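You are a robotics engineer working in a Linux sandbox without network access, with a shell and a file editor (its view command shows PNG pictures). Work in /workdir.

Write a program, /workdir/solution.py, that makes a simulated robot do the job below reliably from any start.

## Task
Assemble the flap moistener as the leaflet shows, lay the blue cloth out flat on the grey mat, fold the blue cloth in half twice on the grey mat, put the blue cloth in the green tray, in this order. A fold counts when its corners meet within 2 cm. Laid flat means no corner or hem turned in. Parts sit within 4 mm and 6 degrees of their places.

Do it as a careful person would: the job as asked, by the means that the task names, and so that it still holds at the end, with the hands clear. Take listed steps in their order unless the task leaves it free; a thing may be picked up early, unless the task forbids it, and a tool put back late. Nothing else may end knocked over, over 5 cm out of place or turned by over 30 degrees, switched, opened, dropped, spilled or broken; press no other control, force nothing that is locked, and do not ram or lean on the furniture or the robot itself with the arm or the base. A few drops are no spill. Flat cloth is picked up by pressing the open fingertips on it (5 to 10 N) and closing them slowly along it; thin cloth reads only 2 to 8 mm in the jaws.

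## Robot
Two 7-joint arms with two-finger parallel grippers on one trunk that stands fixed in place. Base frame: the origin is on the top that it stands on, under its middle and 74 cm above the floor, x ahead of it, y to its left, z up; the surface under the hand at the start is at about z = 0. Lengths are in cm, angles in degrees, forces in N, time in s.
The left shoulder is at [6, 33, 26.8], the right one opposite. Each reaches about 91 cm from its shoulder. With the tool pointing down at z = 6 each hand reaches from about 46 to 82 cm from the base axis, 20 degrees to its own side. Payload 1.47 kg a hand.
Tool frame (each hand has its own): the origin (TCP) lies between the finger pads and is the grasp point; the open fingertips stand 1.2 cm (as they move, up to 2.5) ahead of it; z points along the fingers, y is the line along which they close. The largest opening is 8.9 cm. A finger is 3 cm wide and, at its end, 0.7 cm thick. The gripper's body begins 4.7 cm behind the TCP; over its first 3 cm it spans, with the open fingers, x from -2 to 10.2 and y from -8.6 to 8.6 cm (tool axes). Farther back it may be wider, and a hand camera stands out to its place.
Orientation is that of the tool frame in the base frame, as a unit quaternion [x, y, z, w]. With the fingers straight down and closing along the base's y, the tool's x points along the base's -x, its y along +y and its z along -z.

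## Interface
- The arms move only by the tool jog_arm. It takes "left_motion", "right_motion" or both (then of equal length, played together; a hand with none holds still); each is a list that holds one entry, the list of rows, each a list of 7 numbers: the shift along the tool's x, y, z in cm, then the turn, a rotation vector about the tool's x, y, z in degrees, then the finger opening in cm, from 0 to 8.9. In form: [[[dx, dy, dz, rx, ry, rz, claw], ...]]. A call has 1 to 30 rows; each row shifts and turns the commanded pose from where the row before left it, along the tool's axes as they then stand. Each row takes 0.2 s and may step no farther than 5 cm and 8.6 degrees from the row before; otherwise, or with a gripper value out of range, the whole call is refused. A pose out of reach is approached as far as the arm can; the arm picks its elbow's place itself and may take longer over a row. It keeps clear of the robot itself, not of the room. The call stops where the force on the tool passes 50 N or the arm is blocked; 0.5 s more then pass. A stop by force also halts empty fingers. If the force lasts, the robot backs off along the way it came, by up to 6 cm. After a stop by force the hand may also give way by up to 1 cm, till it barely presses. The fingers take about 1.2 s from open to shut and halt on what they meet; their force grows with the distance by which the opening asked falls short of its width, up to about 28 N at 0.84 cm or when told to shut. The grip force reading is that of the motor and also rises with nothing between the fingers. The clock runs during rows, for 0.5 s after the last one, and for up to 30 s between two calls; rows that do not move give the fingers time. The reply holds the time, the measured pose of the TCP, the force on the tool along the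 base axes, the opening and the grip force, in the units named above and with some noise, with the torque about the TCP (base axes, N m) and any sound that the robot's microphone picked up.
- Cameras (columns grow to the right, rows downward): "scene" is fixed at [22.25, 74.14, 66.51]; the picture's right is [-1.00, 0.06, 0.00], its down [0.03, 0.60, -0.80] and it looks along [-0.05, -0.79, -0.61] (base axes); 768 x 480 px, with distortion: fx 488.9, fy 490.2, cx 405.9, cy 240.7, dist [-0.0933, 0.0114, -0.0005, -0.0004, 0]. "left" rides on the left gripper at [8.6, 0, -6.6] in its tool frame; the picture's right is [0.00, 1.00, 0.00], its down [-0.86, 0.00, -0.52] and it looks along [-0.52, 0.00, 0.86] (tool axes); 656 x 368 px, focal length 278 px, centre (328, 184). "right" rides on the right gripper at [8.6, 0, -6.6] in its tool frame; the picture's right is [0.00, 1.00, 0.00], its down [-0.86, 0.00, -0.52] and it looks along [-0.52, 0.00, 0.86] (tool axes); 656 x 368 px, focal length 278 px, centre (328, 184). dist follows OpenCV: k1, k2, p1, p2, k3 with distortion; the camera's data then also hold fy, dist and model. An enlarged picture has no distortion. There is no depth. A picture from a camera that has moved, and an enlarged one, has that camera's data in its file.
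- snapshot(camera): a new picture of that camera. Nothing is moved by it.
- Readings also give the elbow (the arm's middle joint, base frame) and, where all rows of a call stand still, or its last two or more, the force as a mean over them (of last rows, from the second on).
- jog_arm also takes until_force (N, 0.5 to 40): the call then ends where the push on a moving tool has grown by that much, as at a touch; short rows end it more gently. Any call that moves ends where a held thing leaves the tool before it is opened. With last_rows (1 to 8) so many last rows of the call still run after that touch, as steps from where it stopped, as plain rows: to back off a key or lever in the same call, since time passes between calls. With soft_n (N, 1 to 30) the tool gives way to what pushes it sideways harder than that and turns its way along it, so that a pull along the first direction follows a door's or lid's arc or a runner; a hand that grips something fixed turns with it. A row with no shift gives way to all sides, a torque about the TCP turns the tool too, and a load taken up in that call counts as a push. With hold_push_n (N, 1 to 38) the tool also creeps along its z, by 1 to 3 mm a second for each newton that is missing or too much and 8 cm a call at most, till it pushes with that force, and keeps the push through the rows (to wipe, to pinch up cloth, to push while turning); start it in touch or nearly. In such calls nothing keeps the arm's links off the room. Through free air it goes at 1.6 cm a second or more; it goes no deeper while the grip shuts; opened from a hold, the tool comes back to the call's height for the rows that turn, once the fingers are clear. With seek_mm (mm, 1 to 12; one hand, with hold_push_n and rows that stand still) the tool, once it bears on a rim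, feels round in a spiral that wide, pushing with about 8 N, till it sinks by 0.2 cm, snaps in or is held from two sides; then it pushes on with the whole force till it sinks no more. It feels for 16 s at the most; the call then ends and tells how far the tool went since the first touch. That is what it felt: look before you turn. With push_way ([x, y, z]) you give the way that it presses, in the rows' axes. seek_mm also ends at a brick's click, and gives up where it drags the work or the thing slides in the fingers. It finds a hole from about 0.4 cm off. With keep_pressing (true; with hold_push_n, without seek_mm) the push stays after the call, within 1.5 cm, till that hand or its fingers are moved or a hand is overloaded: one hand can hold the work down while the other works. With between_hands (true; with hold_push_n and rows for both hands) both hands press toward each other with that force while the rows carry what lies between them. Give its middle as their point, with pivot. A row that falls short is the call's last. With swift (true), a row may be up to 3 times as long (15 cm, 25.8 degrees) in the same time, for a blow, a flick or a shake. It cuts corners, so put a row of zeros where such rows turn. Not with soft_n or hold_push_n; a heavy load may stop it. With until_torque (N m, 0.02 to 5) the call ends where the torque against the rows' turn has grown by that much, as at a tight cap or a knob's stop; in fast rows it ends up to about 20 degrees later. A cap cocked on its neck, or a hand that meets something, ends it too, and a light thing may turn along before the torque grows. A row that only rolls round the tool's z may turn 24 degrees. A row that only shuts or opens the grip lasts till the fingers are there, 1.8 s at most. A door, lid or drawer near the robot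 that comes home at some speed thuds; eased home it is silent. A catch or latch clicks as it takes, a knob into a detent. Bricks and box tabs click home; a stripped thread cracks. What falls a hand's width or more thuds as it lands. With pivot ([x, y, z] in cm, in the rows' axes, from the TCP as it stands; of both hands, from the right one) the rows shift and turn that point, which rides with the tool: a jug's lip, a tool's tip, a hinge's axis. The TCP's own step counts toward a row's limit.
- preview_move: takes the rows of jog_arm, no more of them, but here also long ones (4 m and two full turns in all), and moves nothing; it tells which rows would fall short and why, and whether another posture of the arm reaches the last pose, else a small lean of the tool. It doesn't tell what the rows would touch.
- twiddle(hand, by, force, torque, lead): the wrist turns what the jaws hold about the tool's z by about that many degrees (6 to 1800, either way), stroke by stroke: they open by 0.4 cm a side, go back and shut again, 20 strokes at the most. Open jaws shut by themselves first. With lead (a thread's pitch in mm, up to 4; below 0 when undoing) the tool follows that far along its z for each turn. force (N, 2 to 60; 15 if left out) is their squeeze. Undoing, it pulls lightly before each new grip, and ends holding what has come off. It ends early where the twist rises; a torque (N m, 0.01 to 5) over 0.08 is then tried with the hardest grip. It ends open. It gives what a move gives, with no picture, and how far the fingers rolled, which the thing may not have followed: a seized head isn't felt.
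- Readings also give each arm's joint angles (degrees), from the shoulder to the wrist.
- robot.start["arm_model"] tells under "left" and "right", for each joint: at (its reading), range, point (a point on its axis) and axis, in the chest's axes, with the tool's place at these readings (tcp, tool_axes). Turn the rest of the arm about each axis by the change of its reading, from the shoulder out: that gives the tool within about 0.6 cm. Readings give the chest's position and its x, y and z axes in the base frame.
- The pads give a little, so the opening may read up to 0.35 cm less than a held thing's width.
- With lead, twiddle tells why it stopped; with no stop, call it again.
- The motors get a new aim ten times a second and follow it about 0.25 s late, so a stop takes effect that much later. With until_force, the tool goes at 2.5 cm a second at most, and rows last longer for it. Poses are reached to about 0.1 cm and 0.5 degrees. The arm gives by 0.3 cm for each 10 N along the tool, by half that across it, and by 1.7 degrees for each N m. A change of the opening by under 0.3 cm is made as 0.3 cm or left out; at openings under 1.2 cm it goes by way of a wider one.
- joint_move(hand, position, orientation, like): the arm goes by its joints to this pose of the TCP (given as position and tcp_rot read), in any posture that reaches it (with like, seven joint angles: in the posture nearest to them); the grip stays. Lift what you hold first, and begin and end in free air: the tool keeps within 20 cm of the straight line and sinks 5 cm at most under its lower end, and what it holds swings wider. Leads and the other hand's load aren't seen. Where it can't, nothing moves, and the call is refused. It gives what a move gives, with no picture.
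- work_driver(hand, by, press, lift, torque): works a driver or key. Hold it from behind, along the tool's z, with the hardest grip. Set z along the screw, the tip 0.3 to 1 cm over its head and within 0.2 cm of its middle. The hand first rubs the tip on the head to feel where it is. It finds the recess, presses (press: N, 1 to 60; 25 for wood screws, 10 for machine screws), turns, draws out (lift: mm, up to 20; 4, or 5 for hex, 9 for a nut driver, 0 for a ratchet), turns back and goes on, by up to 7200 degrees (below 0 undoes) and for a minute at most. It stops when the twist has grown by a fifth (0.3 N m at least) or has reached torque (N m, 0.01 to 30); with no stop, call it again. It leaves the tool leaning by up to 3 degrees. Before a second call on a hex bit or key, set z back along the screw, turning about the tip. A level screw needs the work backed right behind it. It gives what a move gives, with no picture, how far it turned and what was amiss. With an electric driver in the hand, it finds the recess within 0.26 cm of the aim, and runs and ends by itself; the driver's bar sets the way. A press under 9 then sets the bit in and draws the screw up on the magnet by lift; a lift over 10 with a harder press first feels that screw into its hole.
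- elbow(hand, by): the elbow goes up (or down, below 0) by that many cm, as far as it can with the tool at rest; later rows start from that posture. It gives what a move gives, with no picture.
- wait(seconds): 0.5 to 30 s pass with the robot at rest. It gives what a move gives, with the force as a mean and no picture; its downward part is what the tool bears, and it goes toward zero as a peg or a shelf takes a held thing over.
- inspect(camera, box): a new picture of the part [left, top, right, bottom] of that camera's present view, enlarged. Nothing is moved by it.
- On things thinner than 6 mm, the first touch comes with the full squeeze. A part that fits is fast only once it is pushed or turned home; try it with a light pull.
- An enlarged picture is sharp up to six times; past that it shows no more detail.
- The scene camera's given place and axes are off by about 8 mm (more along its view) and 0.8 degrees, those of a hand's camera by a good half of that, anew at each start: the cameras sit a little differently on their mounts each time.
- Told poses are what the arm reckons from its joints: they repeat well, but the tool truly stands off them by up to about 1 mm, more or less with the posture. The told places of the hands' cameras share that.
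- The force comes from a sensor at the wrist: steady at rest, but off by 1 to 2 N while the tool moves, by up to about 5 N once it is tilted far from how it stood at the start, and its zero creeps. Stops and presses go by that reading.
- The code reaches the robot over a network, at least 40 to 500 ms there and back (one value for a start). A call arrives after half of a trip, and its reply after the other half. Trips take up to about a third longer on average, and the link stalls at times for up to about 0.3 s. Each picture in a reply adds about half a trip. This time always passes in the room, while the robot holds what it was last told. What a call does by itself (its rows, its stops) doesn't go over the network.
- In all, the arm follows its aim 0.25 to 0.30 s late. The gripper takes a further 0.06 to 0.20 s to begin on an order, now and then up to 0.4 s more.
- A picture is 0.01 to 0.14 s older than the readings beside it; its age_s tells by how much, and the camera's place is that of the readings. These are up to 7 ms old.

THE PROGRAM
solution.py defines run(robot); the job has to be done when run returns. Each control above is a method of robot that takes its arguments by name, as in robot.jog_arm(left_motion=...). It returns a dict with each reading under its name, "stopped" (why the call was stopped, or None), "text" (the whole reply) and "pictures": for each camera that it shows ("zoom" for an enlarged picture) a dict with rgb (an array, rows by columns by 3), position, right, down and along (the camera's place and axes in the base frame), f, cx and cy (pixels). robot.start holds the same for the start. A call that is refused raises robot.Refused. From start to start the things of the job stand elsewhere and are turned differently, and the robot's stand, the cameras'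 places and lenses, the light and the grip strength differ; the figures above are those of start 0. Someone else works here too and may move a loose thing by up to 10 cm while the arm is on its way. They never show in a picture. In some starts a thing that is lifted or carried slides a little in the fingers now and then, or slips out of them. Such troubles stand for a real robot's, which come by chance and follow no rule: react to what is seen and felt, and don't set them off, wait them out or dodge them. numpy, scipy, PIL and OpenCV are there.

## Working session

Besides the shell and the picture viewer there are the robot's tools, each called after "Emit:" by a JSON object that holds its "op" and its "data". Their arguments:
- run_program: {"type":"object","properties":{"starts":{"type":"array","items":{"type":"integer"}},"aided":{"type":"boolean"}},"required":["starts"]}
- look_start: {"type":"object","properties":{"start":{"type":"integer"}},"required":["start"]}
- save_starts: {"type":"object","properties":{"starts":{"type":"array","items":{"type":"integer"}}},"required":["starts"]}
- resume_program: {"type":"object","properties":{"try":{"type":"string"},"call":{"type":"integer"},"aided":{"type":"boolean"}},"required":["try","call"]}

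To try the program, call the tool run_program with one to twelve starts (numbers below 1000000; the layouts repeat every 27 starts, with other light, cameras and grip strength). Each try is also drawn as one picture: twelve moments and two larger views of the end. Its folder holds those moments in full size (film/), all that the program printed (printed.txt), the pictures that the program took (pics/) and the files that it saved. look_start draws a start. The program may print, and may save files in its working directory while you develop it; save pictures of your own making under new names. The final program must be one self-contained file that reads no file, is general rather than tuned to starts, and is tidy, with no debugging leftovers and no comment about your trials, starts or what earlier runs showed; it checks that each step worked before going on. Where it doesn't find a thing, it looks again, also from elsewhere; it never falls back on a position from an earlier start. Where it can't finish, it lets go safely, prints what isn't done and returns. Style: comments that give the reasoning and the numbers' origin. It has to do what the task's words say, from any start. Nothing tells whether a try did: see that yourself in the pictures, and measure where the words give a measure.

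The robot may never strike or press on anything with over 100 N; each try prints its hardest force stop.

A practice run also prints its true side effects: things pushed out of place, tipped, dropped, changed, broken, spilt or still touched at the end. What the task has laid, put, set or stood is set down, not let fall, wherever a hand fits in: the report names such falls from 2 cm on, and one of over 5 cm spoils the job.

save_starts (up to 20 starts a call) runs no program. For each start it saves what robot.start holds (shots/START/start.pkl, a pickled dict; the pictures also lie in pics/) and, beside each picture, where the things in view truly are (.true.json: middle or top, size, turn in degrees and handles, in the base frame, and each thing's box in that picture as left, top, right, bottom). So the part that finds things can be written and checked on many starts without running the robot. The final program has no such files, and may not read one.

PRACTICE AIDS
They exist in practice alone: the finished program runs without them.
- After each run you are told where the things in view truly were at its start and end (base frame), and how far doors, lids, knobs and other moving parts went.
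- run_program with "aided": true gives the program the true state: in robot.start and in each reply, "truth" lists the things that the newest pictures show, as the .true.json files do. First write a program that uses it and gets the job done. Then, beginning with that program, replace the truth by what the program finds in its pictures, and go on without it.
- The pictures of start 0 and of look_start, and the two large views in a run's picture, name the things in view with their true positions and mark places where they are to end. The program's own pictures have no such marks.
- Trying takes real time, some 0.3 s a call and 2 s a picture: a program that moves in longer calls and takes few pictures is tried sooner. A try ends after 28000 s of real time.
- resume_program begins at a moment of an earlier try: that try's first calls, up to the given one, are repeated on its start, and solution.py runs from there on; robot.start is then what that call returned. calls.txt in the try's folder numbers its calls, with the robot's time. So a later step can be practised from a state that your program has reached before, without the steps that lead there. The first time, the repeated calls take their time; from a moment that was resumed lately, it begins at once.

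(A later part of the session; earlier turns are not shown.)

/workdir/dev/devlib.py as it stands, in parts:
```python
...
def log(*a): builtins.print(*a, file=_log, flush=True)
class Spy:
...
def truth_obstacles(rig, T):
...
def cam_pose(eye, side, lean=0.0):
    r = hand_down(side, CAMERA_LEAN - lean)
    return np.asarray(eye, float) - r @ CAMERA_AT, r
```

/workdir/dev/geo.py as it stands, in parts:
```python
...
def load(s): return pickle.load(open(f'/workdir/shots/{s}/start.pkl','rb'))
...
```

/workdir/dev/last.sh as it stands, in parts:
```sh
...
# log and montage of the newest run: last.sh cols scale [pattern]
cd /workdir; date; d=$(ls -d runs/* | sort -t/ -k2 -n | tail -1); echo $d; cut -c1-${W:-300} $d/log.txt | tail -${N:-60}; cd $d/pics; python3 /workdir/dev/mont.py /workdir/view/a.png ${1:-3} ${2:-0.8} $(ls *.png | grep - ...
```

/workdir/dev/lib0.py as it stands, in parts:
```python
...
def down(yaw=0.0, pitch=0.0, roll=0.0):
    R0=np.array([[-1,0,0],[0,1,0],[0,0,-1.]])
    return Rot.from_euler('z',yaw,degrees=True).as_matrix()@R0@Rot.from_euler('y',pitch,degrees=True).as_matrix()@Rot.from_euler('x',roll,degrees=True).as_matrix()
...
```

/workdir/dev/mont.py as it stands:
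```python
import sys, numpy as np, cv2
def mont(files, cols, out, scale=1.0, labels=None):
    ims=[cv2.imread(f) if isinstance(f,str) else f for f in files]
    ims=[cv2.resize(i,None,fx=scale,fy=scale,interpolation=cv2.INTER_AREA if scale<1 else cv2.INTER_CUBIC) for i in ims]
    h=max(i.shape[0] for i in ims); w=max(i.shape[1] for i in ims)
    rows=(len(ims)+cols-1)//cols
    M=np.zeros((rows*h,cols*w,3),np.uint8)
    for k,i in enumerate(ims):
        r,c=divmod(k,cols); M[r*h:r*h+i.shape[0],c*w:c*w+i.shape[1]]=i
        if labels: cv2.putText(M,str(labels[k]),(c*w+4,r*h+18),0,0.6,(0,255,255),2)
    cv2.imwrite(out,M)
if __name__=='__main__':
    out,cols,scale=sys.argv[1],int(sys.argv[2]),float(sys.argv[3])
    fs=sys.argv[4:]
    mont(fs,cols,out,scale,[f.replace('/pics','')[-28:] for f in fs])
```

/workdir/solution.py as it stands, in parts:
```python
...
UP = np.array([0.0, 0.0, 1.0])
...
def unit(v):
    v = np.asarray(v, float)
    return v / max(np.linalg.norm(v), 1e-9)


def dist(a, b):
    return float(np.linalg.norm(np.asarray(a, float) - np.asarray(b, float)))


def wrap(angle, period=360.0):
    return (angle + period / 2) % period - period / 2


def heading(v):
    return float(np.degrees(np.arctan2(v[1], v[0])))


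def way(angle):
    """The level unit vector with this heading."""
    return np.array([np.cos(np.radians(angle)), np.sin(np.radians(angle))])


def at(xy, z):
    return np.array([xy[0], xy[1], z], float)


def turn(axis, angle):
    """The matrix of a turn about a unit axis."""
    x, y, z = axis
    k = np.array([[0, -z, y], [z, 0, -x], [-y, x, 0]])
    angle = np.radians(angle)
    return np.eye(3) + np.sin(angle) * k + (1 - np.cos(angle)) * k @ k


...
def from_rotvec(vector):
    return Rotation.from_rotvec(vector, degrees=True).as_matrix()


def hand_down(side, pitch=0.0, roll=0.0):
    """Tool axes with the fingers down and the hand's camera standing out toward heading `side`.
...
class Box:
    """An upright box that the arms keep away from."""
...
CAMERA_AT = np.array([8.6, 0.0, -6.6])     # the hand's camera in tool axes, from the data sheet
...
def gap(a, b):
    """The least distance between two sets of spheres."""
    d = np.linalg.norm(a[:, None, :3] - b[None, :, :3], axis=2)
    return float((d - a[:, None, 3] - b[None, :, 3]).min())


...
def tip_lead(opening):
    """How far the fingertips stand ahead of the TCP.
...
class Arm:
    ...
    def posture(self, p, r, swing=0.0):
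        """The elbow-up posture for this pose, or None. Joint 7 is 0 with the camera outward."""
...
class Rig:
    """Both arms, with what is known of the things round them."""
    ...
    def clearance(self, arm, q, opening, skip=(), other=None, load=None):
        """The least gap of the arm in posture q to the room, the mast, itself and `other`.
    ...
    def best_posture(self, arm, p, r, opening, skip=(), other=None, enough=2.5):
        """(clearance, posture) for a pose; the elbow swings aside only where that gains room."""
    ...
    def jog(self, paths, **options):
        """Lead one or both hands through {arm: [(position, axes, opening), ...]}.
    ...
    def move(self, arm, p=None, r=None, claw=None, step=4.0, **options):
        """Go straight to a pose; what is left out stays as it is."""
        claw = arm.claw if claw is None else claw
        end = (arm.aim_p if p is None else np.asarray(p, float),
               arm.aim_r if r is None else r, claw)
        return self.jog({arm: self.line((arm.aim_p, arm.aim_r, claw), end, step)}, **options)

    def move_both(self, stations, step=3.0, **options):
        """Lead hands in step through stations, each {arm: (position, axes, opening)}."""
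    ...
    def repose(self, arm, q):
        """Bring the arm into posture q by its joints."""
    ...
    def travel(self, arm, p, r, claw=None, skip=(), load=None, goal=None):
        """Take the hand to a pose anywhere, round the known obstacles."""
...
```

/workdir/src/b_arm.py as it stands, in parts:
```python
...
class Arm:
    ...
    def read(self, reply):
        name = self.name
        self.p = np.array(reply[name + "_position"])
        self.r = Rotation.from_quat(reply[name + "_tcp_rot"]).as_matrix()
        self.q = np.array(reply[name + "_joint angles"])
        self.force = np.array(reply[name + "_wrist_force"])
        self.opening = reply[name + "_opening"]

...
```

```bash
cd /workdir
python3 dev/mont.py view/a.png 3 0.8 $(ls runs/007_start6/pics/*.png | tail -3) $(ls runs/007_start20/pics/*.png | tail -3)
```

```text
(no output)
```

View /workdir/view/a.png

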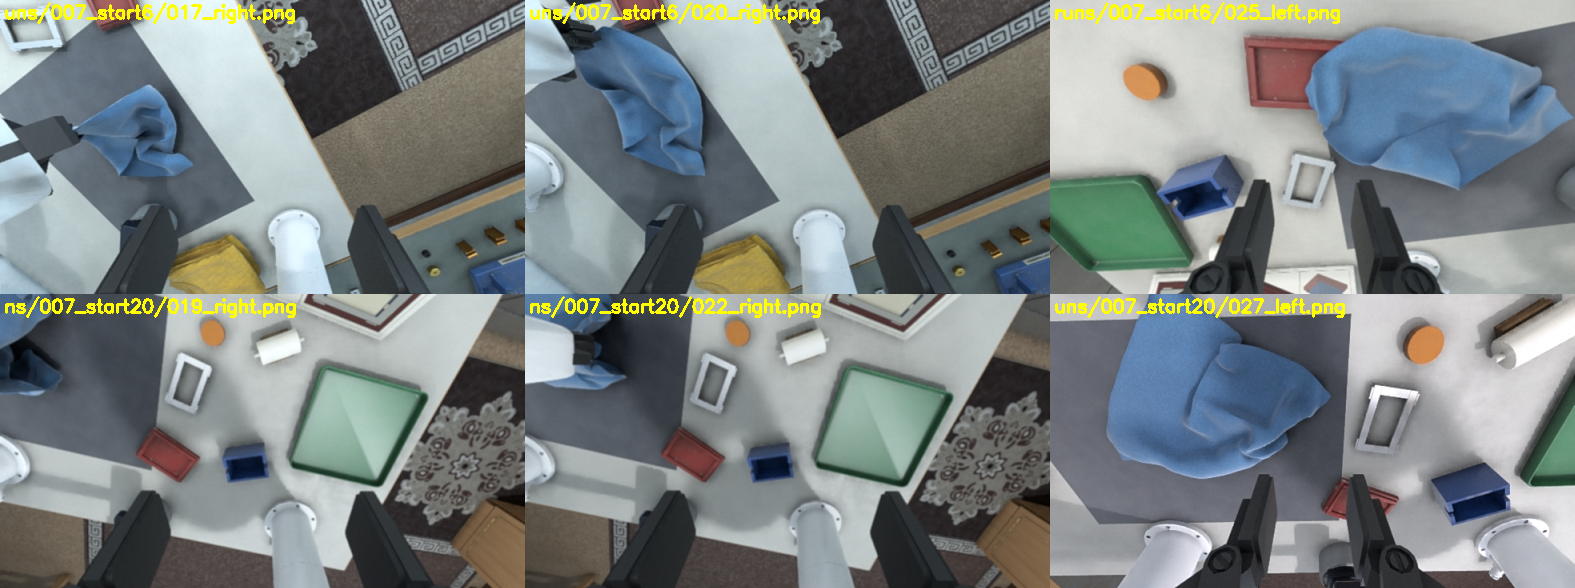

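```bash
cd /workdir
cat > src/d_camera.py <<'E'
# ---------------------------------------------------------------------------------------------
# Pictures
# ---------------------------------------------------------------------------------------------

class View:
    """A picture with its camera. `mount` holds the camera's error on its mount, if known."""

    def __init__(self, picture, mount=None, arm=None):
        self.rgb = np.asarray(picture["rgb"])
        self.told_p = np.array(picture["position"], float)
        told = np.array([picture["right"], picture["down"], picture["along"]], float).T
        self.told_r = Rotation.from_matrix(told).as_matrix()
        self.focal = np.array([picture["f"], picture.get("fy", picture["f"])], float)
        self.middle = np.array([picture["cx"], picture["cy"]], float) - 0.5
        self.dist = np.array(picture.get("dist", np.zeros(5)), float)
        self.size = np.array(self.rgb.shape[1::-1])
        self.mount = np.zeros(6) if mount is None else mount
        self.tool = None if arm is None else (arm.p, arm.r, arm.opening)

    def pose(self, mount=None):
        mount = self.mount if mount is None else mount
        return self.told_p + self.told_r @ mount[:3], self.told_r @ from_rotvec(mount[3:])

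    def project(self, points, mount=None):
        """Pixels of points in the base frame; far outside the picture for those behind it."""
        p, r = self.pose(mount)
        local = (np.asarray(points, float) - p) @ r
        flat = local[..., :2] / np.maximum(local[..., 2:], 1e-3)
        r2 = np.minimum((flat ** 2).sum(axis=-1, keepdims=True), 2.0)
        return flat * (1 + self.dist[0] * r2 + self.dist[1] * r2 ** 2) * self.focal + self.middle

    def rays(self, pixels):
        bent = (np.asarray(pixels, float) - self.middle) / self.focal
        flat = bent
        for _ in range(4):
            r2 = (flat ** 2).sum(axis=-1, keepdims=True)
            flat = bent / (1 + self.dist[0] * r2 + self.dist[1] * r2 ** 2)
        return np.concatenate([flat, np.ones_like(flat[..., :1])], axis=-1) @ self.pose()[1].T

    def on_level(self, pixels, z):
        """Where the rays through these pixels meet the level z."""
        p, rays = self.pose()[0], self.rays(pixels)
        return p + rays * ((z - p[2]) / np.minimum(rays[..., 2:], -1e-3))

    def shows(self, pixels, margin=2):
        return ((pixels >= margin) & (pixels <= self.size - 1 - margin)).all(axis=-1)


E
cat > src/f_cloth_see.py <<'E'
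# ---------------------------------------------------------------------------------------------
# Seeing the cloth
# ---------------------------------------------------------------------------------------------

CLOTH_SIDE = 26.0        # the cloth is square; measured on it lying flat
OUTLINE_STEP = 0.2       # spacing of the points of an outline


def blueness(rgb):
    """log(blue / red): about 0.8 on the cloth and near 0 on the mat, in light and in shade."""
    smooth = cv2.GaussianBlur(rgb.astype(np.float32), (0, 0), 0.7)
    return np.log((smooth[..., 2] + 6) / (smooth[..., 0] + 6))


def resample(loop, step):
    loop = np.vstack([loop, loop[:1]])
    along = np.r_[0, np.cumsum(np.linalg.norm(np.diff(loop, axis=0), axis=1))]
    marks = np.arange(0, along[-1] - step / 2, step)
    return np.c_[np.interp(marks, along, loop[:, 0]), np.interp(marks, along, loop[:, 1])]


def area_of(loop):
    x, y = np.asarray(loop).T
    return float(x @ np.roll(y, -1) - y @ np.roll(x, -1)) / 2


def cloth_outline(view, keep_out=None):
    """The cloth's outline on the top, anticlockwise, and whether all of it is in the picture."""
    blue = blueness(view.rgb)
    blue = cv2.resize(blue - np.median(blue[blue < np.percentile(blue, 60)]), None, fx=3, fy=3)
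    mask = (blue > 0.38).astype(np.uint8)
    if keep_out is not None:
        cv2.fillConvexPoly(mask, cv2.convexHull(np.int32(view.project(keep_out) * 3 + 1)), 0)
    mask = cv2.morphologyEx(mask, cv2.MORPH_OPEN, np.ones((3, 3), np.uint8))
    contours = cv2.findContours(mask, cv2.RETR_EXTERNAL, cv2.CHAIN_APPROX_NONE)[0]
    if not contours:
        return None, False
    pixels = (max(contours, key=cv2.contourArea)[:, 0] - 1) / 3
    loop = ndimage.gaussian_filter1d(view.on_level(pixels, 0.2)[:, :2], 2, axis=0, mode="wrap")
    loop = resample(loop if area_of(loop) > 0 else loop[::-1], OUTLINE_STEP)
    return loop, bool(view.shows(pixels).all())


E
cat > src/g_pair.py <<'E'
# ---------------------------------------------------------------------------------------------
# Hands that work on the cloth
# ---------------------------------------------------------------------------------------------

PINCH_OPEN = 4.0
LEANS = [np.zeros(2)] + [size * way(angle) for size in (14, 27) for angle in range(0, 360, 45)]


def tip_pose(tip, side, opening, lean=(0.0, 0.0)):
    """(position, axes, opening) with the fingertips at `tip` and the wrist leaning by `lean`."""
    r = from_rotvec([-lean[1], lean[0], 0.0]) @ hand_down(side)
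    return np.asarray(tip, float) - r[:, 2] * tip_lead(opening), r, opening


class Planner:
    """Fits one or two arms to a way of the fingertips, leaning the hands only where needed."""

    def __init__(self, rig):
        self.rig, self.known = rig, {}

    def option(self, arm, spot, lean):
        """(clearance, pose, posture, spheres) of one arm alone."""
        tip, side, opening, _ = spot
        key = (arm.name, *np.round(np.r_[tip, side % 360, opening, lean], 1))
        if key not in self.known:
            pose = tip_pose(tip, side, opening, lean)
            q = arm.posture(pose[0], pose[1])
            bulk = None if q is None else self.rig.bulk(arm, q, opening)
            self.known[key] = (self.rig.clearance(arm, q, opening), pose, q, bulk)
        return self.known[key]

    def fit(self, arm, spot, other=None):
        """The least leaning option with room. A pinch keeps both fingertips on the top."""
        _, side, _, pinching = spot
        leans = [size * way(side) for size in (0, 12, -12, 24, -24)] if pinching else LEANS
        best = None
        for lean in leans:
            room, pose, q, bulk = self.option(arm, spot, lean)
            if q is not None and other is not None:
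                room = min(room, gap(bulk, other) - 1.0)
            score = min(room, 2.0) - np.linalg.norm(lean) / 40
            if best is None or score > best[0]:
                best = (score, room, pose, q, bulk)
            if room >= 2.0:
                break
        return best

    def plan(self, stations, floor=-1.0):
        """(score, poses) for stations of {arm: (fingertips, camera side, opening, pinching)}.

        The score is the least clearance, less a little for leaning; None if under `floor`.
        """
        least, poses, before = 9.0, [], {}
        for station in stations:
            fits = {arm: self.fit(arm, spot) for arm, spot in station.items()}
            if min(fit[0] for fit in fits.values()) < floor:
                return None
            if len(fits) == 2:
                for arm in list(fits) * 2:
                    fits[arm] = self.fit(arm, station[arm], fits[self.rig.other(arm)][4])
                least = min(least, min(self.fit(arm, station[arm], fits[self.rig.other(arm)][4])[0]
                                       for arm in fits))
            else:
                least = min(least, *(fit[0] for fit in fits.values()))
            for arm, fit in fits.items():
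                wound = arm in before and abs(fit[3][6] - before[arm][6]) > 120
                if wound or least < floor:
                    return None
                before[arm] = fit[3]
                least = min(least, 2.0 - max(0, abs(fit[3][6]) - 115) / 40)
            poses.append({arm: fit[2] for arm, fit in fits.items()})
        return least, poses


E
cat > dev/exp2.py <<'E'
def start_up(rig):
    L, R = rig.arms['left'], rig.arms['right']
    homes = {L: (np.array([34., 18, 36]), hand_down(-15, 10)), R: (np.array([34., -18, 36]), hand_down(15, 10))}
    for arm in sorted(homes, key=lambda a: -gap(rig.bulk(a, a.posture(*homes[a])), rig.bulk(rig.other(a)))):
        if arm.p[2] < 34: rig.move(arm, at(arm.p, 36))
        rig.repose(arm, arm.posture(*homes[arm]))
def cloth(robot, tag=''):
    t = robot.T['blue cloth']; log(robot.n, tag, 'cloth', t['own_corners'], t['lies_open'], t['top_z']); return np.array(t['own_corners'])
def park(rig, arm, away):
    other = rig.bulk(rig.other(arm)); opts = []
    if (np.linalg.norm(rig.bulk(arm)[-30:, :2] - away, axis=1).min() > 36): return
    for az in range(-90, 91, 15):
        for rad in (30, 38):
            p = at(arm.base + rad * way(az), 30); q = arm.posture(p, hand_down(az))
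            room = rig.clearance(arm, q, 8.9, (), other)
            if room > 3: opts.append((min(dist(p[:2], away), 46) - abs(az) / 30 + min(room, 6) / 2, az, rad))
    _, az, rad = max(opts); rig.travel(arm, at(arm.base + rad * way(az), 30), hand_down(az))
def top_view(rig, robot, xy, h=48, arm=None):
    opts = []
    for a in [arm] if arm else rig.arms.values():
        for side in range(0, 360, 30):
            p, r = cam_pose(at(xy, h), side, 12); q = a.posture(p, r); room = rig.clearance(a, q, 8.9)
            if q is not None: opts.append((min(room, 4) - np.abs(q - a.q).max() / 60 - abs(q[6]) / 100, a.name, side))
    _, n, side = max(opts); a = rig.arms[n]; park(rig, rig.other(a), xy)
    rig.travel(a, *cam_pose(at(xy, h), side, 12), 8.9)
    return View(robot.snapshot(camera=n)['pictures'][n])
def pinch_down(rig, arm, pose, f=7):
    p, r, o = pose
    rig.move(arm, p + [0, 0, 1.0])
    rig.move(arm, p - [0, 0, 0.8], step=0.3, until_force=3)
    rig.jog({arm: [(arm.aim_p, arm.aim_r, c) for c in [o] + list(np.linspace(o, 0, 9)) + [0]]}, hold_push_n=f)
    log('pinch', arm.name, arm.p, arm.opening)
def one_hand(rig, robot, xy, axis, C, phi, reach=36, shake=False, lay=0):
    pl = Planner(rig); best = None
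    for arm in rig.arms.values():
        for s0 in (axis + 90, axis - 90):
            for f in (phi, phi + 180):
                for s1 in (f + 90 + lay, f - 90 + lay):
                    s1 = s0 + wrap(s1 - s0); a, b = C - way(f) * 20, C + way(f) * 16
                    st = [(at(xy, 0), s0, PINCH_OPEN, True), (at(xy, 12), s0, 0, False), (at((xy + C) / 2, 28), s0, 0, False), (at(C, 43), (s0 + s1) / 2, 0, False), (at(a, reach + 1), s1, 0, False), (at((a + b) / 2, 14), s1, 0, False), (at(b, 1.2), s1, 0, False)]
                    x = pl.plan([{arm: s} for s in st])
                    if x and (best is None or x[0] - abs(s1 - s0) / 200 > best[0]): best = (x[0] - abs(s1 - s0) / 200, arm, x[1])
    _, arm, poses = best; log('one', arm.name, best[0]); park(rig, rig.other(arm), C)
    p, r, o = poses[0][arm]; rig.travel(arm, p + [0, 0, 7], r, o); pinch_down(rig, arm, poses[0][arm])
    rig.move_both(poses[1:4], step=4)
    if shake:
        p, r = arm.aim_p, arm.aim_r; rig.jog({arm: [(p + [0, 0, dz], r, 0) for dz in (8, 8, 0, 0, 8, 8, 0, 0)]}, swift=True)
    robot.snapshot(camera=arm.name); oc = cloth(robot, 'hang'); log('  rel', (oc - arm.p) @ arm.r)
    rig.move_both(poses[4:], step=3); rig.move(arm, claw=4); rig.move(arm, arm.p + [0, 0, 8])
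def nearest(loop, p): return int(np.argmin(np.linalg.norm(loop - p[:2], axis=1)))
def run(robot):
    robot = Spy(robot); rig = Rig(robot); start_up(rig)
    for c in ('left', 'right'): robot.snapshot(camera=c)
    truth_obstacles(rig, robot.T); M = np.array(robot.T['grey mat']['top'][:2]); C = M + [5, 0]; phi = 90
    seed = int(abs(robot.T['felt wick']['yaw']))
    for k in range(4):
        v = top_view(rig, robot, np.array(robot.T['blue cloth']['centre'][:2])); oc = cloth(robot, 'top'); loop, whole = cloth_outline(v)
        if k == 3: break
        c = np.array(robot.T['blue cloth']['centre'][:2])
        ok = [i for i in (1, 3, 0, 2) if dist(loop[nearest(loop, oc[i])], oc[i, :2]) < 1.2 and oc[i, 2] < 1 and dist(oc[i, :2], [6, 33]) > 13]
        if not ok: log('no corner'); break
        i = ok[0]; n = nearest(loop, oc[i]); N = len(loop); a, b = loop[(n + 15) % N], loop[(n - 15) % N]; d = unit(unit(a - loop[n]) + unit(b - loop[n]))
        mode = ['along', 'shake', 'hem'][(seed + k) % 3]; log('MODE', mode, 'corner', i)
        if mode == 'hem':
            m = (n + 27) % N; t = unit(loop[(m + 6) % N] - loop[(m - 6) % N]); one_hand(rig, robot, loop[m] + 1.3 * np.array([-t[1], t[0]]), heading(t), C, phi, 33)
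        else: one_hand(rig, robot, oc[i, :2] + 1.6 * d, heading(d), C, phi, 35, mode == 'shake')
E
cat > dev/build.sh <<'E'
#!/bin/bash
cd /workdir; cat src/[a-y]_*.py dev/devlib.py "$@" > solution.py; python3 -m py_compile solution.py; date
E
chmod +x dev/build.sh; dev/build.sh dev/exp2.py
```

```text
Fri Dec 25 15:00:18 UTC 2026
```

Emit:
{"op": "run_program", "data": {"starts": [13,1,10,23], "aided": true}}

```text
start 13: the program ran to its end; ended at 104 s after 44 calls; force stops 0; side effects: none; picture: runs/008_start13/film.png
truly, at the start (base frame, cm): moistener foot middle [11.2, -6.9, 0.8], turned -97.0 degrees; blue well middle [21.1, -21.2, 2.6], turned -96.0 degrees; felt wick middle [6.6, -19.4, 0.9], turned 94.0 degrees; white roller middle [28.4, -27.7, 2.2], turned -5.0 degrees; steel collar middle [36.2, -7.3, 0.6], turned 14.0 degrees; blue cloth middle [25.8, 22.7, 2.3], its own corners [[21.4, 24.4, 0.4], [24.5, 12.3, 0.2], [22.0, 21.9, 4.5], [22.3, 32.1, 0.1]], 22% lying open; grey mat top [28.3, 19.0, 0.0], turned -90.0 degrees; green tray top [34.4, -45.7, 0.4], turned -90.0 degrees; green tray middle [34.4, -45.7, 1.1], turned -90.0 degrees; roller chock middle [28.6, -27.7, 0.6], turned -96.0 degrees; moistener leaflet middle [63.9, -14.8, 13.3], turned -88.0 degrees
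truly, at the end (base frame, cm): moistener foot middle [11.2, -6.9, 0.8], turned -97.0 degrees; blue well middle [21.1, -21.2, 2.6], turned -96.0 degrees; felt wick middle [6.6, -19.4, 0.9], turned 94.0 degrees; white roller middle [28.4, -27.7, 2.2], turned -5.0 degrees; steel collar middle [36.2, -7.3, 0.6], turned 14.0 degrees; blue cloth middle [35.8, 18.4, 0.9], its own corners [[34.0, 7.2, 0.1], [32.7, 11.8, 0.2], [33.7, 35.0, 2.3], [31.2, 16.2, 0.1]], 40% lying open; grey mat top [28.3, 19.0, 0.0], turned -90.0 degrees; green tray top [34.4, -45.7, 0.4], turned -90.0 degrees; green tray middle [34.4, -45.7, 1.1], turned -90.0 degrees; roller chock middle [28.6, -27.7, 0.6], turned -96.0 degrees; moistener leaflet middle [63.9, -14.8, 13.3], turned -88.0 degrees

start 1: the program ran to its end; ended at 36 s after 18 calls; force stops 0; side effects: none; picture: runs/008_start1/film.png
truly, at the start (base frame, cm): moistener foot middle [19.8, -6.2, 0.8], turned -89.0 degrees; blue well middle [42.1, -23.9, 2.6], turned -5.0 degrees; felt wick middle [42.5, -6.4, 0.9], turned 162.0 degrees; white roller middle [27.7, -20.9, 2.2], turned -4.0 degrees; steel collar middle [14.1, -21.6, 0.6], turned -102.0 degrees; blue cloth middle [25.2, 21.4, 2.3], its own corners [[20.6, 22.4, 0.1], [25.5, 10.9, 0.2], [22.1, 20.7, 4.4], [19.8, 28.8, 0.1]], 22% lying open; grey mat top [28.3, 19.0, 0.0], turned -90.0 degrees; green tray top [26.7, -42.4, 0.4], turned -93.0 degrees; roller chock middle [27.9, -20.9, 0.6], turned -94.0 degrees; moistener leaflet middle [62.1, -18.4, 13.3], turned -82.0 degrees; green tray middle [26.7, -42.4, 1.1], turned -93.0 degrees
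truly, at the end (base frame, cm): moistener foot middle [19.8, -6.2, 0.8], turned -89.0 degrees; blue well middle [42.1, -23.9, 2.6], turned -5.0 degrees; felt wick middle [42.5, -6.4, 0.9], turned 162.0 degrees; white roller middle [27.7, -20.9, 2.2], turned -4.0 degrees; steel collar middle [14.1, -21.6, 0.6], turned -102.0 degrees; blue cloth middle [31.7, 18.2, 0.7], its own corners [[32.9, 10.6, 0.2], [32.9, 34.0, 1.2], [35.6, 18.4, 0.1], [30.0, 6.6, 0.4]], 55% lying open; grey mat top [28.3, 19.0, 0.0], turned -90.0 degrees; green tray top [26.7, -42.4, 0.4], turned -93.0 degrees; moistener leaflet middle [62.1, -18.4, 13.3], turned -82.0 degrees; green tray middle [26.7, -42.4, 1.1], turned -93.0 degrees; roller chock middle [27.9, -20.9, 0.6], turned -94.0 degrees

start 10: the program ran to its end; ended at 100 s after 43 calls; force stops 0; side effects: none; picture: runs/008_start10/film.png
truly, at the start (base frame, cm): moistener foot middle [25.0, -9.8, 0.8], turned -98.0 degrees; felt wick middle [13.7, -7.3, 0.9], turned 178.0 degrees; white roller middle [35.8, -23.5, 2.2], turned -15.0 degrees; steel collar middle [37.3, -5.6, 0.6], turned 117.0 degrees; blue cloth middle [34.1, 21.0, 2.4], its own corners [[30.1, 22.6, 0.9], [30.6, 11.4, 0.2], [27.6, 20.2, 3.1], [32.0, 29.0, 0.1]], 20% lying open; grey mat top [28.3, 19.0, 0.0], turned -90.0 degrees; roller chock middle [35.9, -23.5, 0.6], turned -105.0 degrees; moistener leaflet middle [66.6, -17.5, 13.3], turned -91.0 degrees; green tray middle [27.9, -43.5, 1.1], turned -96.0 degrees; light switch rocker middle [77.4, -56.0, 45.3], turned to 7.0 degrees (shut -7.0, open 7.0)
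truly, at the end (base frame, cm): moistener foot middle [25.0, -9.8, 0.8], turned -98.0 degrees; blue well middle [13.6, -22.6, 2.6], turned 20.0 degrees; felt wick middle [13.7, -7.3, 0.9], turned 178.0 degrees; white roller middle [35.8, -23.5, 2.2], turned -15.0 degrees; steel collar middle [37.3, -5.6, 0.6], turned 117.0 degrees; blue cloth middle [32.4, 17.5, 0.7], its own corners [[33.8, 6.8, 0.1], [18.8, 15.7, 1.9], [33.7, 37.6, 0.1], [35.3, 13.2, 0.1]], 60% lying open; grey mat top [28.3, 19.0, 0.0], turned -90.0 degrees; green tray top [27.9, -43.5, 0.4], turned -96.0 degrees; roller chock middle [35.9, -23.5, 0.6], turned -105.0 degrees; moistener leaflet middle [66.6, -17.5, 13.3], turned -91.0 degrees; green tray middle [27.9, -43.5, 1.1], turned -96.0 degrees; light switch rocker middle [77.4, -56.0, 45.3], turned to 7.0 degrees (shut -7.0, open 7.0)
truly, parts that move: light switch rocker turns from -7 (shut) to 7 (open) degrees: 7 at the start, 7 to 7 on the way, 7 at the end

start 23: the program ran to its end; ended at 49 s after 20 calls; force stops 0; side effects: none; picture: runs/008_start23/film.png
truly, at the start (base frame, cm): moistener foot middle [16.4, -10.3, 0.8], turned -79.0 degrees; blue well middle [18.7, -26.7, 2.6], turned 178.0 degrees; felt wick middle [28.8, -12.5, 0.9], turned 130.0 degrees; white roller middle [32.9, -23.1, 2.2], turned -3.0 degrees; steel collar middle [40.0, -10.8, 0.6], turned -140.0 degrees; blue cloth middle [27.6, 22.7, 2.5], its own corners [[23.8, 23.4, 1.0], [26.3, 12.1, 0.2], [24.0, 23.7, 5.5], [24.5, 33.7, 0.1]], 24% lying open; grey mat top [28.3, 19.0, 0.0], turned -90.0 degrees; green tray top [31.5, -43.7, 0.4], turned -93.0 degrees; roller chock middle [33.1, -23.1, 0.6], turned -93.0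 degrees; moistener leaflet middle [63.1, -15.7, 13.3], turned -80.0 degrees; green tray middle [31.5, -43.7, 1.1], turned -93.0 degrees
truly, at the end (base frame, cm): moistener foot middle [16.4, -10.3, 0.8], turned -79.0 degrees; blue well middle [18.7, -26.7, 2.6], turned 178.0 degrees; felt wick middle [28.8, -12.5, 0.9], turned 130.0 degrees; white roller middle [32.9, -23.1, 2.2], turned -3.0 degrees; steel collar middle [40.0, -10.8, 0.6], turned -140.0 degrees; blue cloth middle [34.7, 18.6, 0.7], its own corners [[33.6, 11.5, 0.5], [34.2, 35.6, 1.8], [36.1, 19.0, 0.1], [34.5, 4.5, 0.1]], 63% lying open; grey mat top [28.3, 19.0, 0.0], turned -90.0 degrees; green tray top [31.5, -43.7, 0.4], turned -93.0 degrees; roller chock middle [33.1, -23.1, 0.6], turned -93.0 degrees; moistener leaflet middle [63.1, -15.7, 13.3], turned -80.0 degrees; green tray middle [31.5, -43.7, 1.1], turned -93.0 degrees
```

```bash
cd /workdir; cat > dev/tops.py <<'E'
# ortho views of the cloth in the top pictures of runs: tops.py run...
import sys,os,pickle; sys.path.insert(0,'/workdir/dev')
from mont import mont
src=''.join(open('/workdir/src/'+f).read() for f in sorted(os.listdir('/workdir/src')) if f.endswith('.py')); exec(src)
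def pics(run):
    f=open(run+'/pics.pkl','rb')
    while True:
        try: d=pickle.load(f)
        except EOFError: return
        d['pic']['rgb']=cv2.imdecode(d['pic']['png'],1)[...,::-1]
        d['T']={}
        for x in d['truth'] or []: d['T'].setdefault(x['name'],{}).update(x)
        yield d
def ortho(v,c,half=22,s=7,z=0.2):
    g=(np.arange(2*half*s)+0.5)/s-half; P=np.stack([c[0]-g[:,None]+0*g[None],c[1]-g[None]+0*g[:,None],np.full((len(g),len(g)),z)],-1)
    u=v.project(P).astype(np.float32); im=cv2.remap(np.ascontiguousarray(v.rgb[...,::-1]),u[...,0],u[...,1],cv2.INTER_CUBIC)
    return im,lambda p:(int((c[1]-p[1]+half)*s),int((c[0]-p[0]+half)*s))
if __name__=='__main__':
    ims=[];lab=[]
    for run in sys.argv[2:]:
        for d in pics(run):
            v=View(d['pic']); t=d['T'].get('blue cloth')
            if d['n'] and t and t['top_z']<12 and v.told_r[2,2]<-0.96 and d['cam']!='scene':
                im,P=ortho(v,t['centre'])
                for i,c in enumerate(t['own_corners']): cv2.circle(im,P(c),7,(0,0,255),1); cv2.putText(im,str(i),(P(c)[0]+7,P(c)[1]),0,0.45,(0,255,255),1)
                ims.append(im);lab.append('%s:%d %.2f'%(run.split('start')[1],d['n'],t['lies_open']))
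    mont(ims,int(sys.argv[1]),'/workdir/view/a.png',1,lab)
E
for d in $(ls -d runs/* | tail -4); do echo $d; grep -vE "top cloth|^one|hang" $d/log.txt | tr -d '\n' | sed 's/MODE/\nMODE/g' | tr -s ' '; echo; grep -E "reach|REFUSED" $d/spy.txt | cut -c1-400; done; python3 dev/tops.py 4 $(ls -d runs/* | tail -4)
```

```text
runs/008_start1

MODE along corner 1pinch left [25.76 12.37 2.64] 0.21 rel [[-0.84 6.01 25.49] [-0.79 0.65 3.3 ] [ 6.73 -5.31 25.51] [-3. -7.05 39.01]]no corner
runs/008_start10

MODE shake corner 1pinch left [30.85 12.93 2.67] 0.33 rel [[-4.1 4.8 26.01] [ 0.14 0.25 2.83] [ 1.54 -5.04 26.05] [ 1.04 0.25 39.73]]
MODE hem corner 0pinch left [27.35 13.58 2.83] 0.2 rel [[ 1.98 0.57 5.58] [-4.72 2.18 24.46] [ 1.58 -3.73 36.27] [ 0.68 4.87 24.38]]
MODE along corner 2pinch left [40.91 5.56 2.67] 0.4 rel [[-1.45 1.65 39.89] [-8.33 1.36 26.02] [ 0.54 -0.04 1.19] [ 2.78 -6.8 27.01]]
runs/008_start13

MODE shake corner 1pinch left [24.52 13.85 2.58] 0.23 rel [[-0.7 6.11 25.28] [ 0.06 0.26 2.76] [ 3.18 -3.36 25.94] [-0.78 -2.02 39.66]]
MODE hem corner 0pinch left [26.67 11.38 2.58] 0.23 rel [[-2.7 3.08 14.59] [ 4.32 -4.91 28.2 ] [ 0.25 2.86 29.68] [-1.89 -0.02 14.3 ]]
MODE along corner 2pinch left [32.09 8.43 2.58] 0.2 rel [[ 2.65 -0.45 39.8 ] [ 3.78 0.77 25.3 ] [-0.08 0.01 2.51] [-1.29 4.04 27.82]]
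runs/008_start23

MODE shake corner 1pinch left [26.37 13.68 2.6 ] 0.24 rel [[ 0.61 6.23 25.17] [ 0.25 0.15 2.39] [ 5.33 -3.85 25.82] [-0.49 -3.39 39.5 ]]no corner
```

View /workdir/view/a.png

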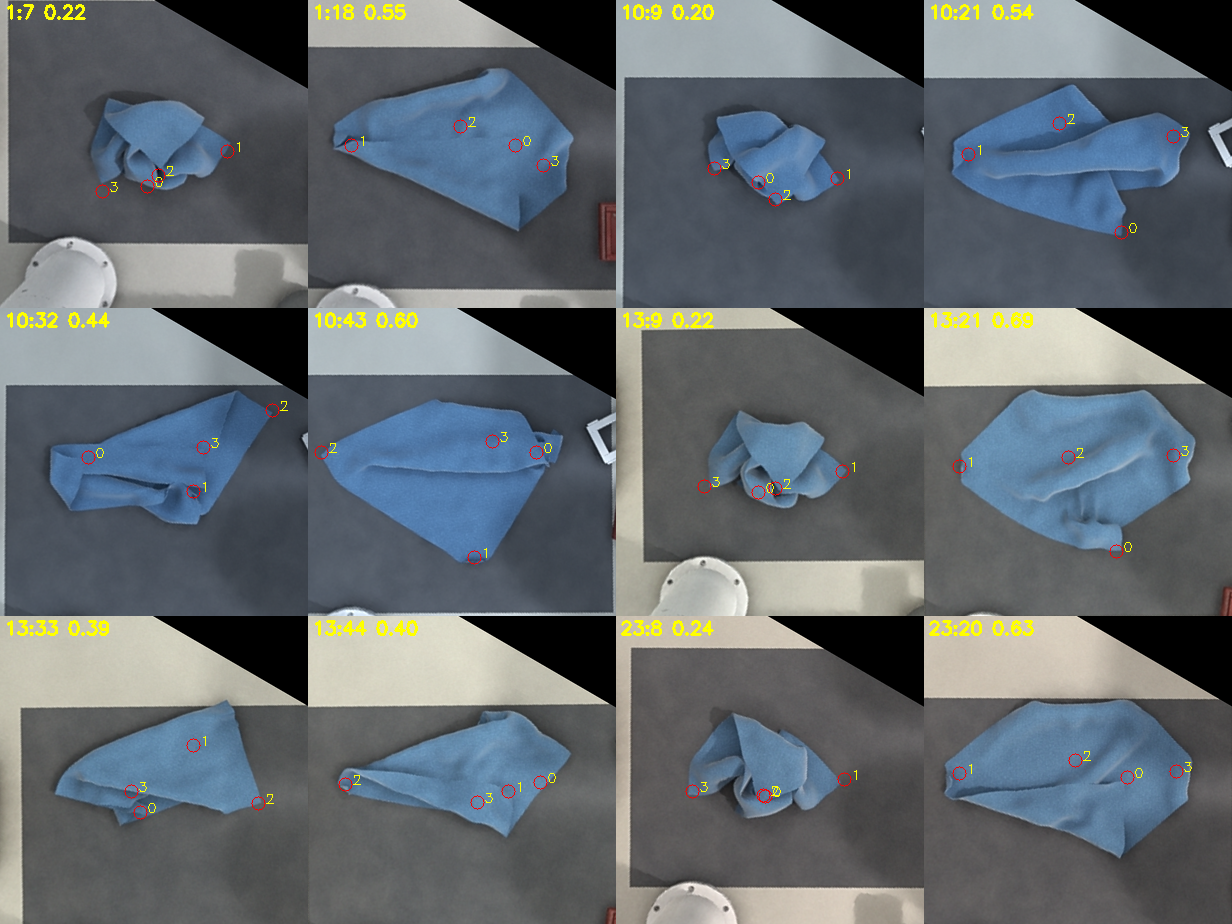

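```bash
cd /workdir
python3 - <<'E'
s=open('dev/exp2.py').read()
open('dev/expcommon.py','w').write(s[:s.index('def one_hand')]+"def nearest(loop, p): return int(np.argmin(np.linalg.norm(loop - p[:2], axis=1)))\n")
E
cat > dev/exp3.py <<'E'
def hang(rig, robot, xy, axis, S, arm):
    pl = Planner(rig); best = None
    for s0 in (axis + 90, axis - 90):
        s1 = s0 + wrap(heading(S[:2] - arm.base) - s0)
        st = [(at(xy, 0), s0, PINCH_OPEN, True), (at(xy, 12), s0, 0, False), (at((xy + S[:2]) / 2, 28), s0, 0, False), (S, s1, 0, False)]
        x = pl.plan([{arm: s} for s in st])
        if x and (best is None or x[0] - abs(s1 - s0) / 200 > best[0]): best = (x[0] - abs(s1 - s0) / 200, x[1])
    poses = best[1]; park(rig, rig.other(arm), S[:2])
    p, r, o = poses[0][arm]; rig.travel(arm, p + [0, 0, 7], r, o); pinch_down(rig, arm, poses[0][arm])
    rig.move_both(poses[1:], step=4)
def spin(rig, arm, by):
    p, r = arm.aim_p, arm.aim_r; n = int(np.ceil(abs(by) / 10))
    if n: rig.jog({arm: [(p, turn(UP, by * (i + 1) / n) @ r, 0) for i in range(n)] + [(p, turn(UP, by) @ r, 0)] * 2})
def run(robot):
    robot = Spy(robot); rig = Rig(robot); start_up(rig); L, R = rig.arms['left'], rig.arms['right']
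    for c in ('left', 'right'): robot.snapshot(camera=c)
    truth_obstacles(rig, robot.T); M = np.array(robot.T['grey mat']['top'][:2]); S = np.array([36., 10, 44])
    v = top_view(rig, robot, np.array(robot.T['blue cloth']['centre'][:2])); oc = cloth(robot, 'top'); loop, whole = cloth_outline(v)
    n = nearest(loop, oc[1]); N = len(loop); a, b = loop[(n + 15) % N], loop[(n - 15) % N]; d = unit(unit(a - loop[n]) + unit(b - loop[n]))
    hang(rig, robot, oc[1, :2] + 1.6 * d, heading(d), S, L)
    r = hand_down(105, 100); eye = at(S[:2] - 28 * way(105), 27); p = eye - r @ CAMERA_AT
    log(p, rig.best_posture(R, p, r, 8.9, (), rig.bulk(L)))
    rig.obstacles['cloth'] = Box(S[:2], 0, 14, 14, 44)
    rig.travel(R, p, r, 8.9); del rig.obstacles['cloth']
    spin(rig, L, -140)
    for k in range(8):
        if k: spin(rig, L, 40)
        robot.snapshot(camera='right'); oc = cloth(robot, 'hang'); log('  rel', ((oc - L.p) @ L.r).ravel())
    robot.snapshot(camera='left')
E
dev/build.sh dev/expcommon.py dev/exp3.py
```

```text
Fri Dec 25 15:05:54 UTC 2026
```

Emit:
{"op": "run_program", "data": {"starts": [13,1,10], "aided": true}}

```text
start 13: the program ran to its end; ended at 61 s after 32 calls; force stops 0; side effects: blotting cloth is still touched; picture: runs/009_start13/film.png
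truly, at the start (base frame, cm): moistener foot middle [11.2, -6.9, 0.8], turned -97.0 degrees; blue well middle [21.1, -21.2, 2.6], turned -96.0 degrees; felt wick middle [6.6, -19.4, 0.9], turned 94.0 degrees; white roller middle [28.4, -27.7, 2.2], turned -5.0 degrees; steel collar middle [36.2, -7.3, 0.6], turned 14.0 degrees; blue cloth middle [25.8, 22.7, 2.3], its own corners [[21.4, 24.4, 0.4], [24.5, 12.3, 0.2], [22.0, 21.9, 4.5], [22.3, 32.1, 0.1]], 22% lying open; grey mat top [28.3, 19.0, 0.0], turned -90.0 degrees; green tray top [34.4, -45.7, 0.4], turned -90.0 degrees; green tray middle [34.4, -45.7, 1.1], turned -90.0 degrees; roller chock middle [28.6, -27.7, 0.6], turned -96.0 degrees; moistener leaflet middle [63.9, -14.8, 13.3], turned -88.0 degrees
truly, at the end (base frame, cm): moistener foot middle [11.2, -6.9, 0.8], turned -97.0 degrees; blue well middle [21.1, -21.2, 2.6], turned -96.0 degrees; felt wick middle [6.6, -19.4, 0.9], turned 94.0 degrees; white roller middle [28.4, -27.7, 2.2], turned -5.0 degrees; steel collar middle [36.2, -7.3, 0.6], turned 14.0 degrees; blue cloth middle [36.6, 9.5, 25.6], its own corners [[41.4, 12.5, 21.3], [36.3, 10.2, 43.0], [32.9, 10.7, 19.9], [33.9, 7.2, 6.7]], 13% lying open; grey mat top [28.3, 19.0, 0.0], turned -90.0 degrees; green tray top [34.4, -45.7, 0.4], turned -90.0 degrees; moistener leaflet middle [63.9, -14.8, 13.3], turned -88.0 degrees; roller chock middle [28.6, -27.7, 0.6], turned -96.0 degrees; green tray middle [34.4, -45.7, 1.1], turned -90.0 degrees

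start 1: the program ran to its end; ended at 51 s after 30 calls; force stops 0; side effects: blotting cloth is still touched; picture: runs/009_start1/film.png
truly, at the start (base frame, cm): moistener foot middle [19.8, -6.2, 0.8], turned -89.0 degrees; blue well middle [42.1, -23.9, 2.6], turned -5.0 degrees; felt wick middle [42.5, -6.4, 0.9], turned 162.0 degrees; white roller middle [27.7, -20.9, 2.2], turned -4.0 degrees; steel collar middle [14.1, -21.6, 0.6], turned -102.0 degrees; blue cloth middle [25.2, 21.4, 2.3], its own corners [[20.6, 22.4, 0.1], [25.5, 10.9, 0.2], [22.1, 20.7, 4.4], [19.8, 28.8, 0.1]], 22% lying open; grey mat top [28.3, 19.0, 0.0], turned -90.0 degrees; green tray top [26.7, -42.4, 0.4], turned -93.0 degrees; roller chock middle [27.9, -20.9, 0.6], turned -94.0 degrees; moistener leaflet middle [62.1, -18.4, 13.3], turned -82.0 degrees; green tray middle [26.7, -42.4, 1.1], turned -93.0 degrees
truly, at the end (base frame, cm): moistener foot middle [19.8, -6.2, 0.8], turned -89.0 degrees; blue well middle [42.1, -23.9, 2.6], turned -5.0 degrees; felt wick middle [42.5, -6.4, 0.9], turned 162.0 degrees; white roller middle [27.7, -20.9, 2.2], turned -4.0 degrees; steel collar middle [14.1, -21.6, 0.6], turned -102.0 degrees; blue cloth middle [36.6, 8.9, 25.5], its own corners [[40.1, 13.6, 20.7], [36.9, 9.5, 42.6], [30.6, 15.1, 19.9], [32.0, 3.6, 7.1]], 15% lying open; green tray top [26.7, -42.4, 0.4], turned -93.0 degrees; moistener leaflet middle [62.1, -18.4, 13.3], turned -82.0 degrees; roller chock middle [27.9, -20.9, 0.6], turned -94.0 degrees; green tray middle [26.7, -42.4, 1.1], turned -93.0 degrees

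start 10: the program ran to its end; ended at 49 s after 32 calls; force stops 0; side effects: blotting cloth is still touched; picture: runs/009_start10/film.png
truly, at the start (base frame, cm): moistener foot middle [25.0, -9.8, 0.8], turned -98.0 degrees; felt wick middle [13.7, -7.3, 0.9], turned 178.0 degrees; white roller middle [35.8, -23.5, 2.2], turned -15.0 degrees; steel collar middle [37.3, -5.6, 0.6], turned 117.0 degrees; blue cloth middle [34.1, 21.0, 2.4], its own corners [[30.1, 22.6, 0.9], [30.6, 11.4, 0.2], [27.6, 20.2, 3.1], [32.0, 29.0, 0.1]], 20% lying open; grey mat top [28.3, 19.0, 0.0], turned -90.0 degrees; roller chock middle [35.9, -23.5, 0.6], turned -105.0 degrees; moistener leaflet middle [66.6, -17.5, 13.3], turned -91.0 degrees; green tray middle [27.9, -43.5, 1.1], turned -96.0 degrees; light switch rocker middle [77.4, -56.0, 45.3], turned to 7.0 degrees (shut -7.0, open 7.0)
truly, at the end (base frame, cm): moistener foot middle [25.0, -9.8, 0.8], turned -98.0 degrees; blue well middle [13.6, -22.6, 2.6], turned 20.0 degrees; felt wick middle [13.7, -7.3, 0.9], turned 178.0 degrees; white roller middle [35.8, -23.5, 2.2], turned -15.0 degrees; steel collar middle [37.3, -5.6, 0.6], turned 117.0 degrees; blue cloth middle [36.2, 10.2, 25.6], its own corners [[43.0, 9.6, 20.6], [37.1, 10.4, 43.3], [29.7, 12.0, 20.4], [34.7, 10.5, 6.6]], 14% lying open; grey mat top [28.3, 19.0, 0.0], turned -90.0 degrees; green tray top [27.9, -43.5, 0.4], turned -96.0 degrees; roller chock middle [35.9, -23.5, 0.6], turned -105.0 degrees; moistener leaflet middle [66.6, -17.5, 13.3], turned -91.0 degrees; green tray middle [27.9, -43.5, 1.1], turned -96.0 degrees
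truly, parts that move: light switch rocker turns from -7 (shut) to 7 (open) degrees: 7 at the start, 7 to 7 on the way, 7 at the end
```

```bash
cd /workdir; for d in $(ls -d runs/* | tail -3); do echo $d; grep -E "rel" $d/log.txt | sed -n '1p;4p;8p'; grep -E "reach|REFUSED" $d/spy.txt | cut -c1-400; done; cat > dev/hangs.py <<'E'
from tops import *
ims=[]
for run in sys.argv[1:]:
    for d in pics(run):
        v=View(d['pic']); t=d['T'].get('blue cloth')
        if t and t['top_z']>30 and v.told_r[2,2]>-0.7:
            im=v.rgb[...,::-1].copy()
            for i,u in enumerate(v.project(t['own_corners'])): cv2.circle(im,(int(u[0]),int(u[1])),7,(0,0,255),1)
            ims.append(im[:,328-115:328+115])
mont(ims,8,'/workdir/view/a.png',1)
E
python3 dev/hangs.py $(ls -d runs/* | tail -3)
```

```text
runs/009_start1
  rel [-3.53  6.76 25.94 -0.95  0.65  3.43  2.   -3.93 26.33 -0.11 -3.16 39.62]
  rel [-0.85  5.99 25.78 -0.75  0.64  3.45  3.57 -4.23 26.32 -1.42 -4.98 39.43]
  rel [ 3.85  1.26 25.6  -0.65  0.68  3.5   5.8  -5.88 25.74 -6.05 -3.56 39.12]
runs/009_start10
  rel [-2.22  6.61 25.58 -0.01  0.09  2.59  2.08 -5.32 25.8   1.28 -0.25 39.7 ]
  rel [-1.92  5.79 25.75  0.08  0.81  2.82  2.39 -5.55 25.79  1.25 -1.04 39.61]
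  rel [-1.12  6.29 25.49  0.15  1.04  2.82  2.15 -5.38 25.85  0.89 -1.09 39.53]
runs/009_start13
  rel [-1.13  7.25 24.79 -0.    0.2   2.92  2.27 -3.2  26.24 -1.31 -2.61 39.53]
  rel [-3.81  7.42 24.9  -0.02  0.39  3.19  4.15 -3.28 26.28 -0.09 -2.95 39.49]
  rel [-4.09  8.06 24.75  0.04  0.3   3.14  5.24 -3.38 26.34 -1.3  -5.38 39.13]
```

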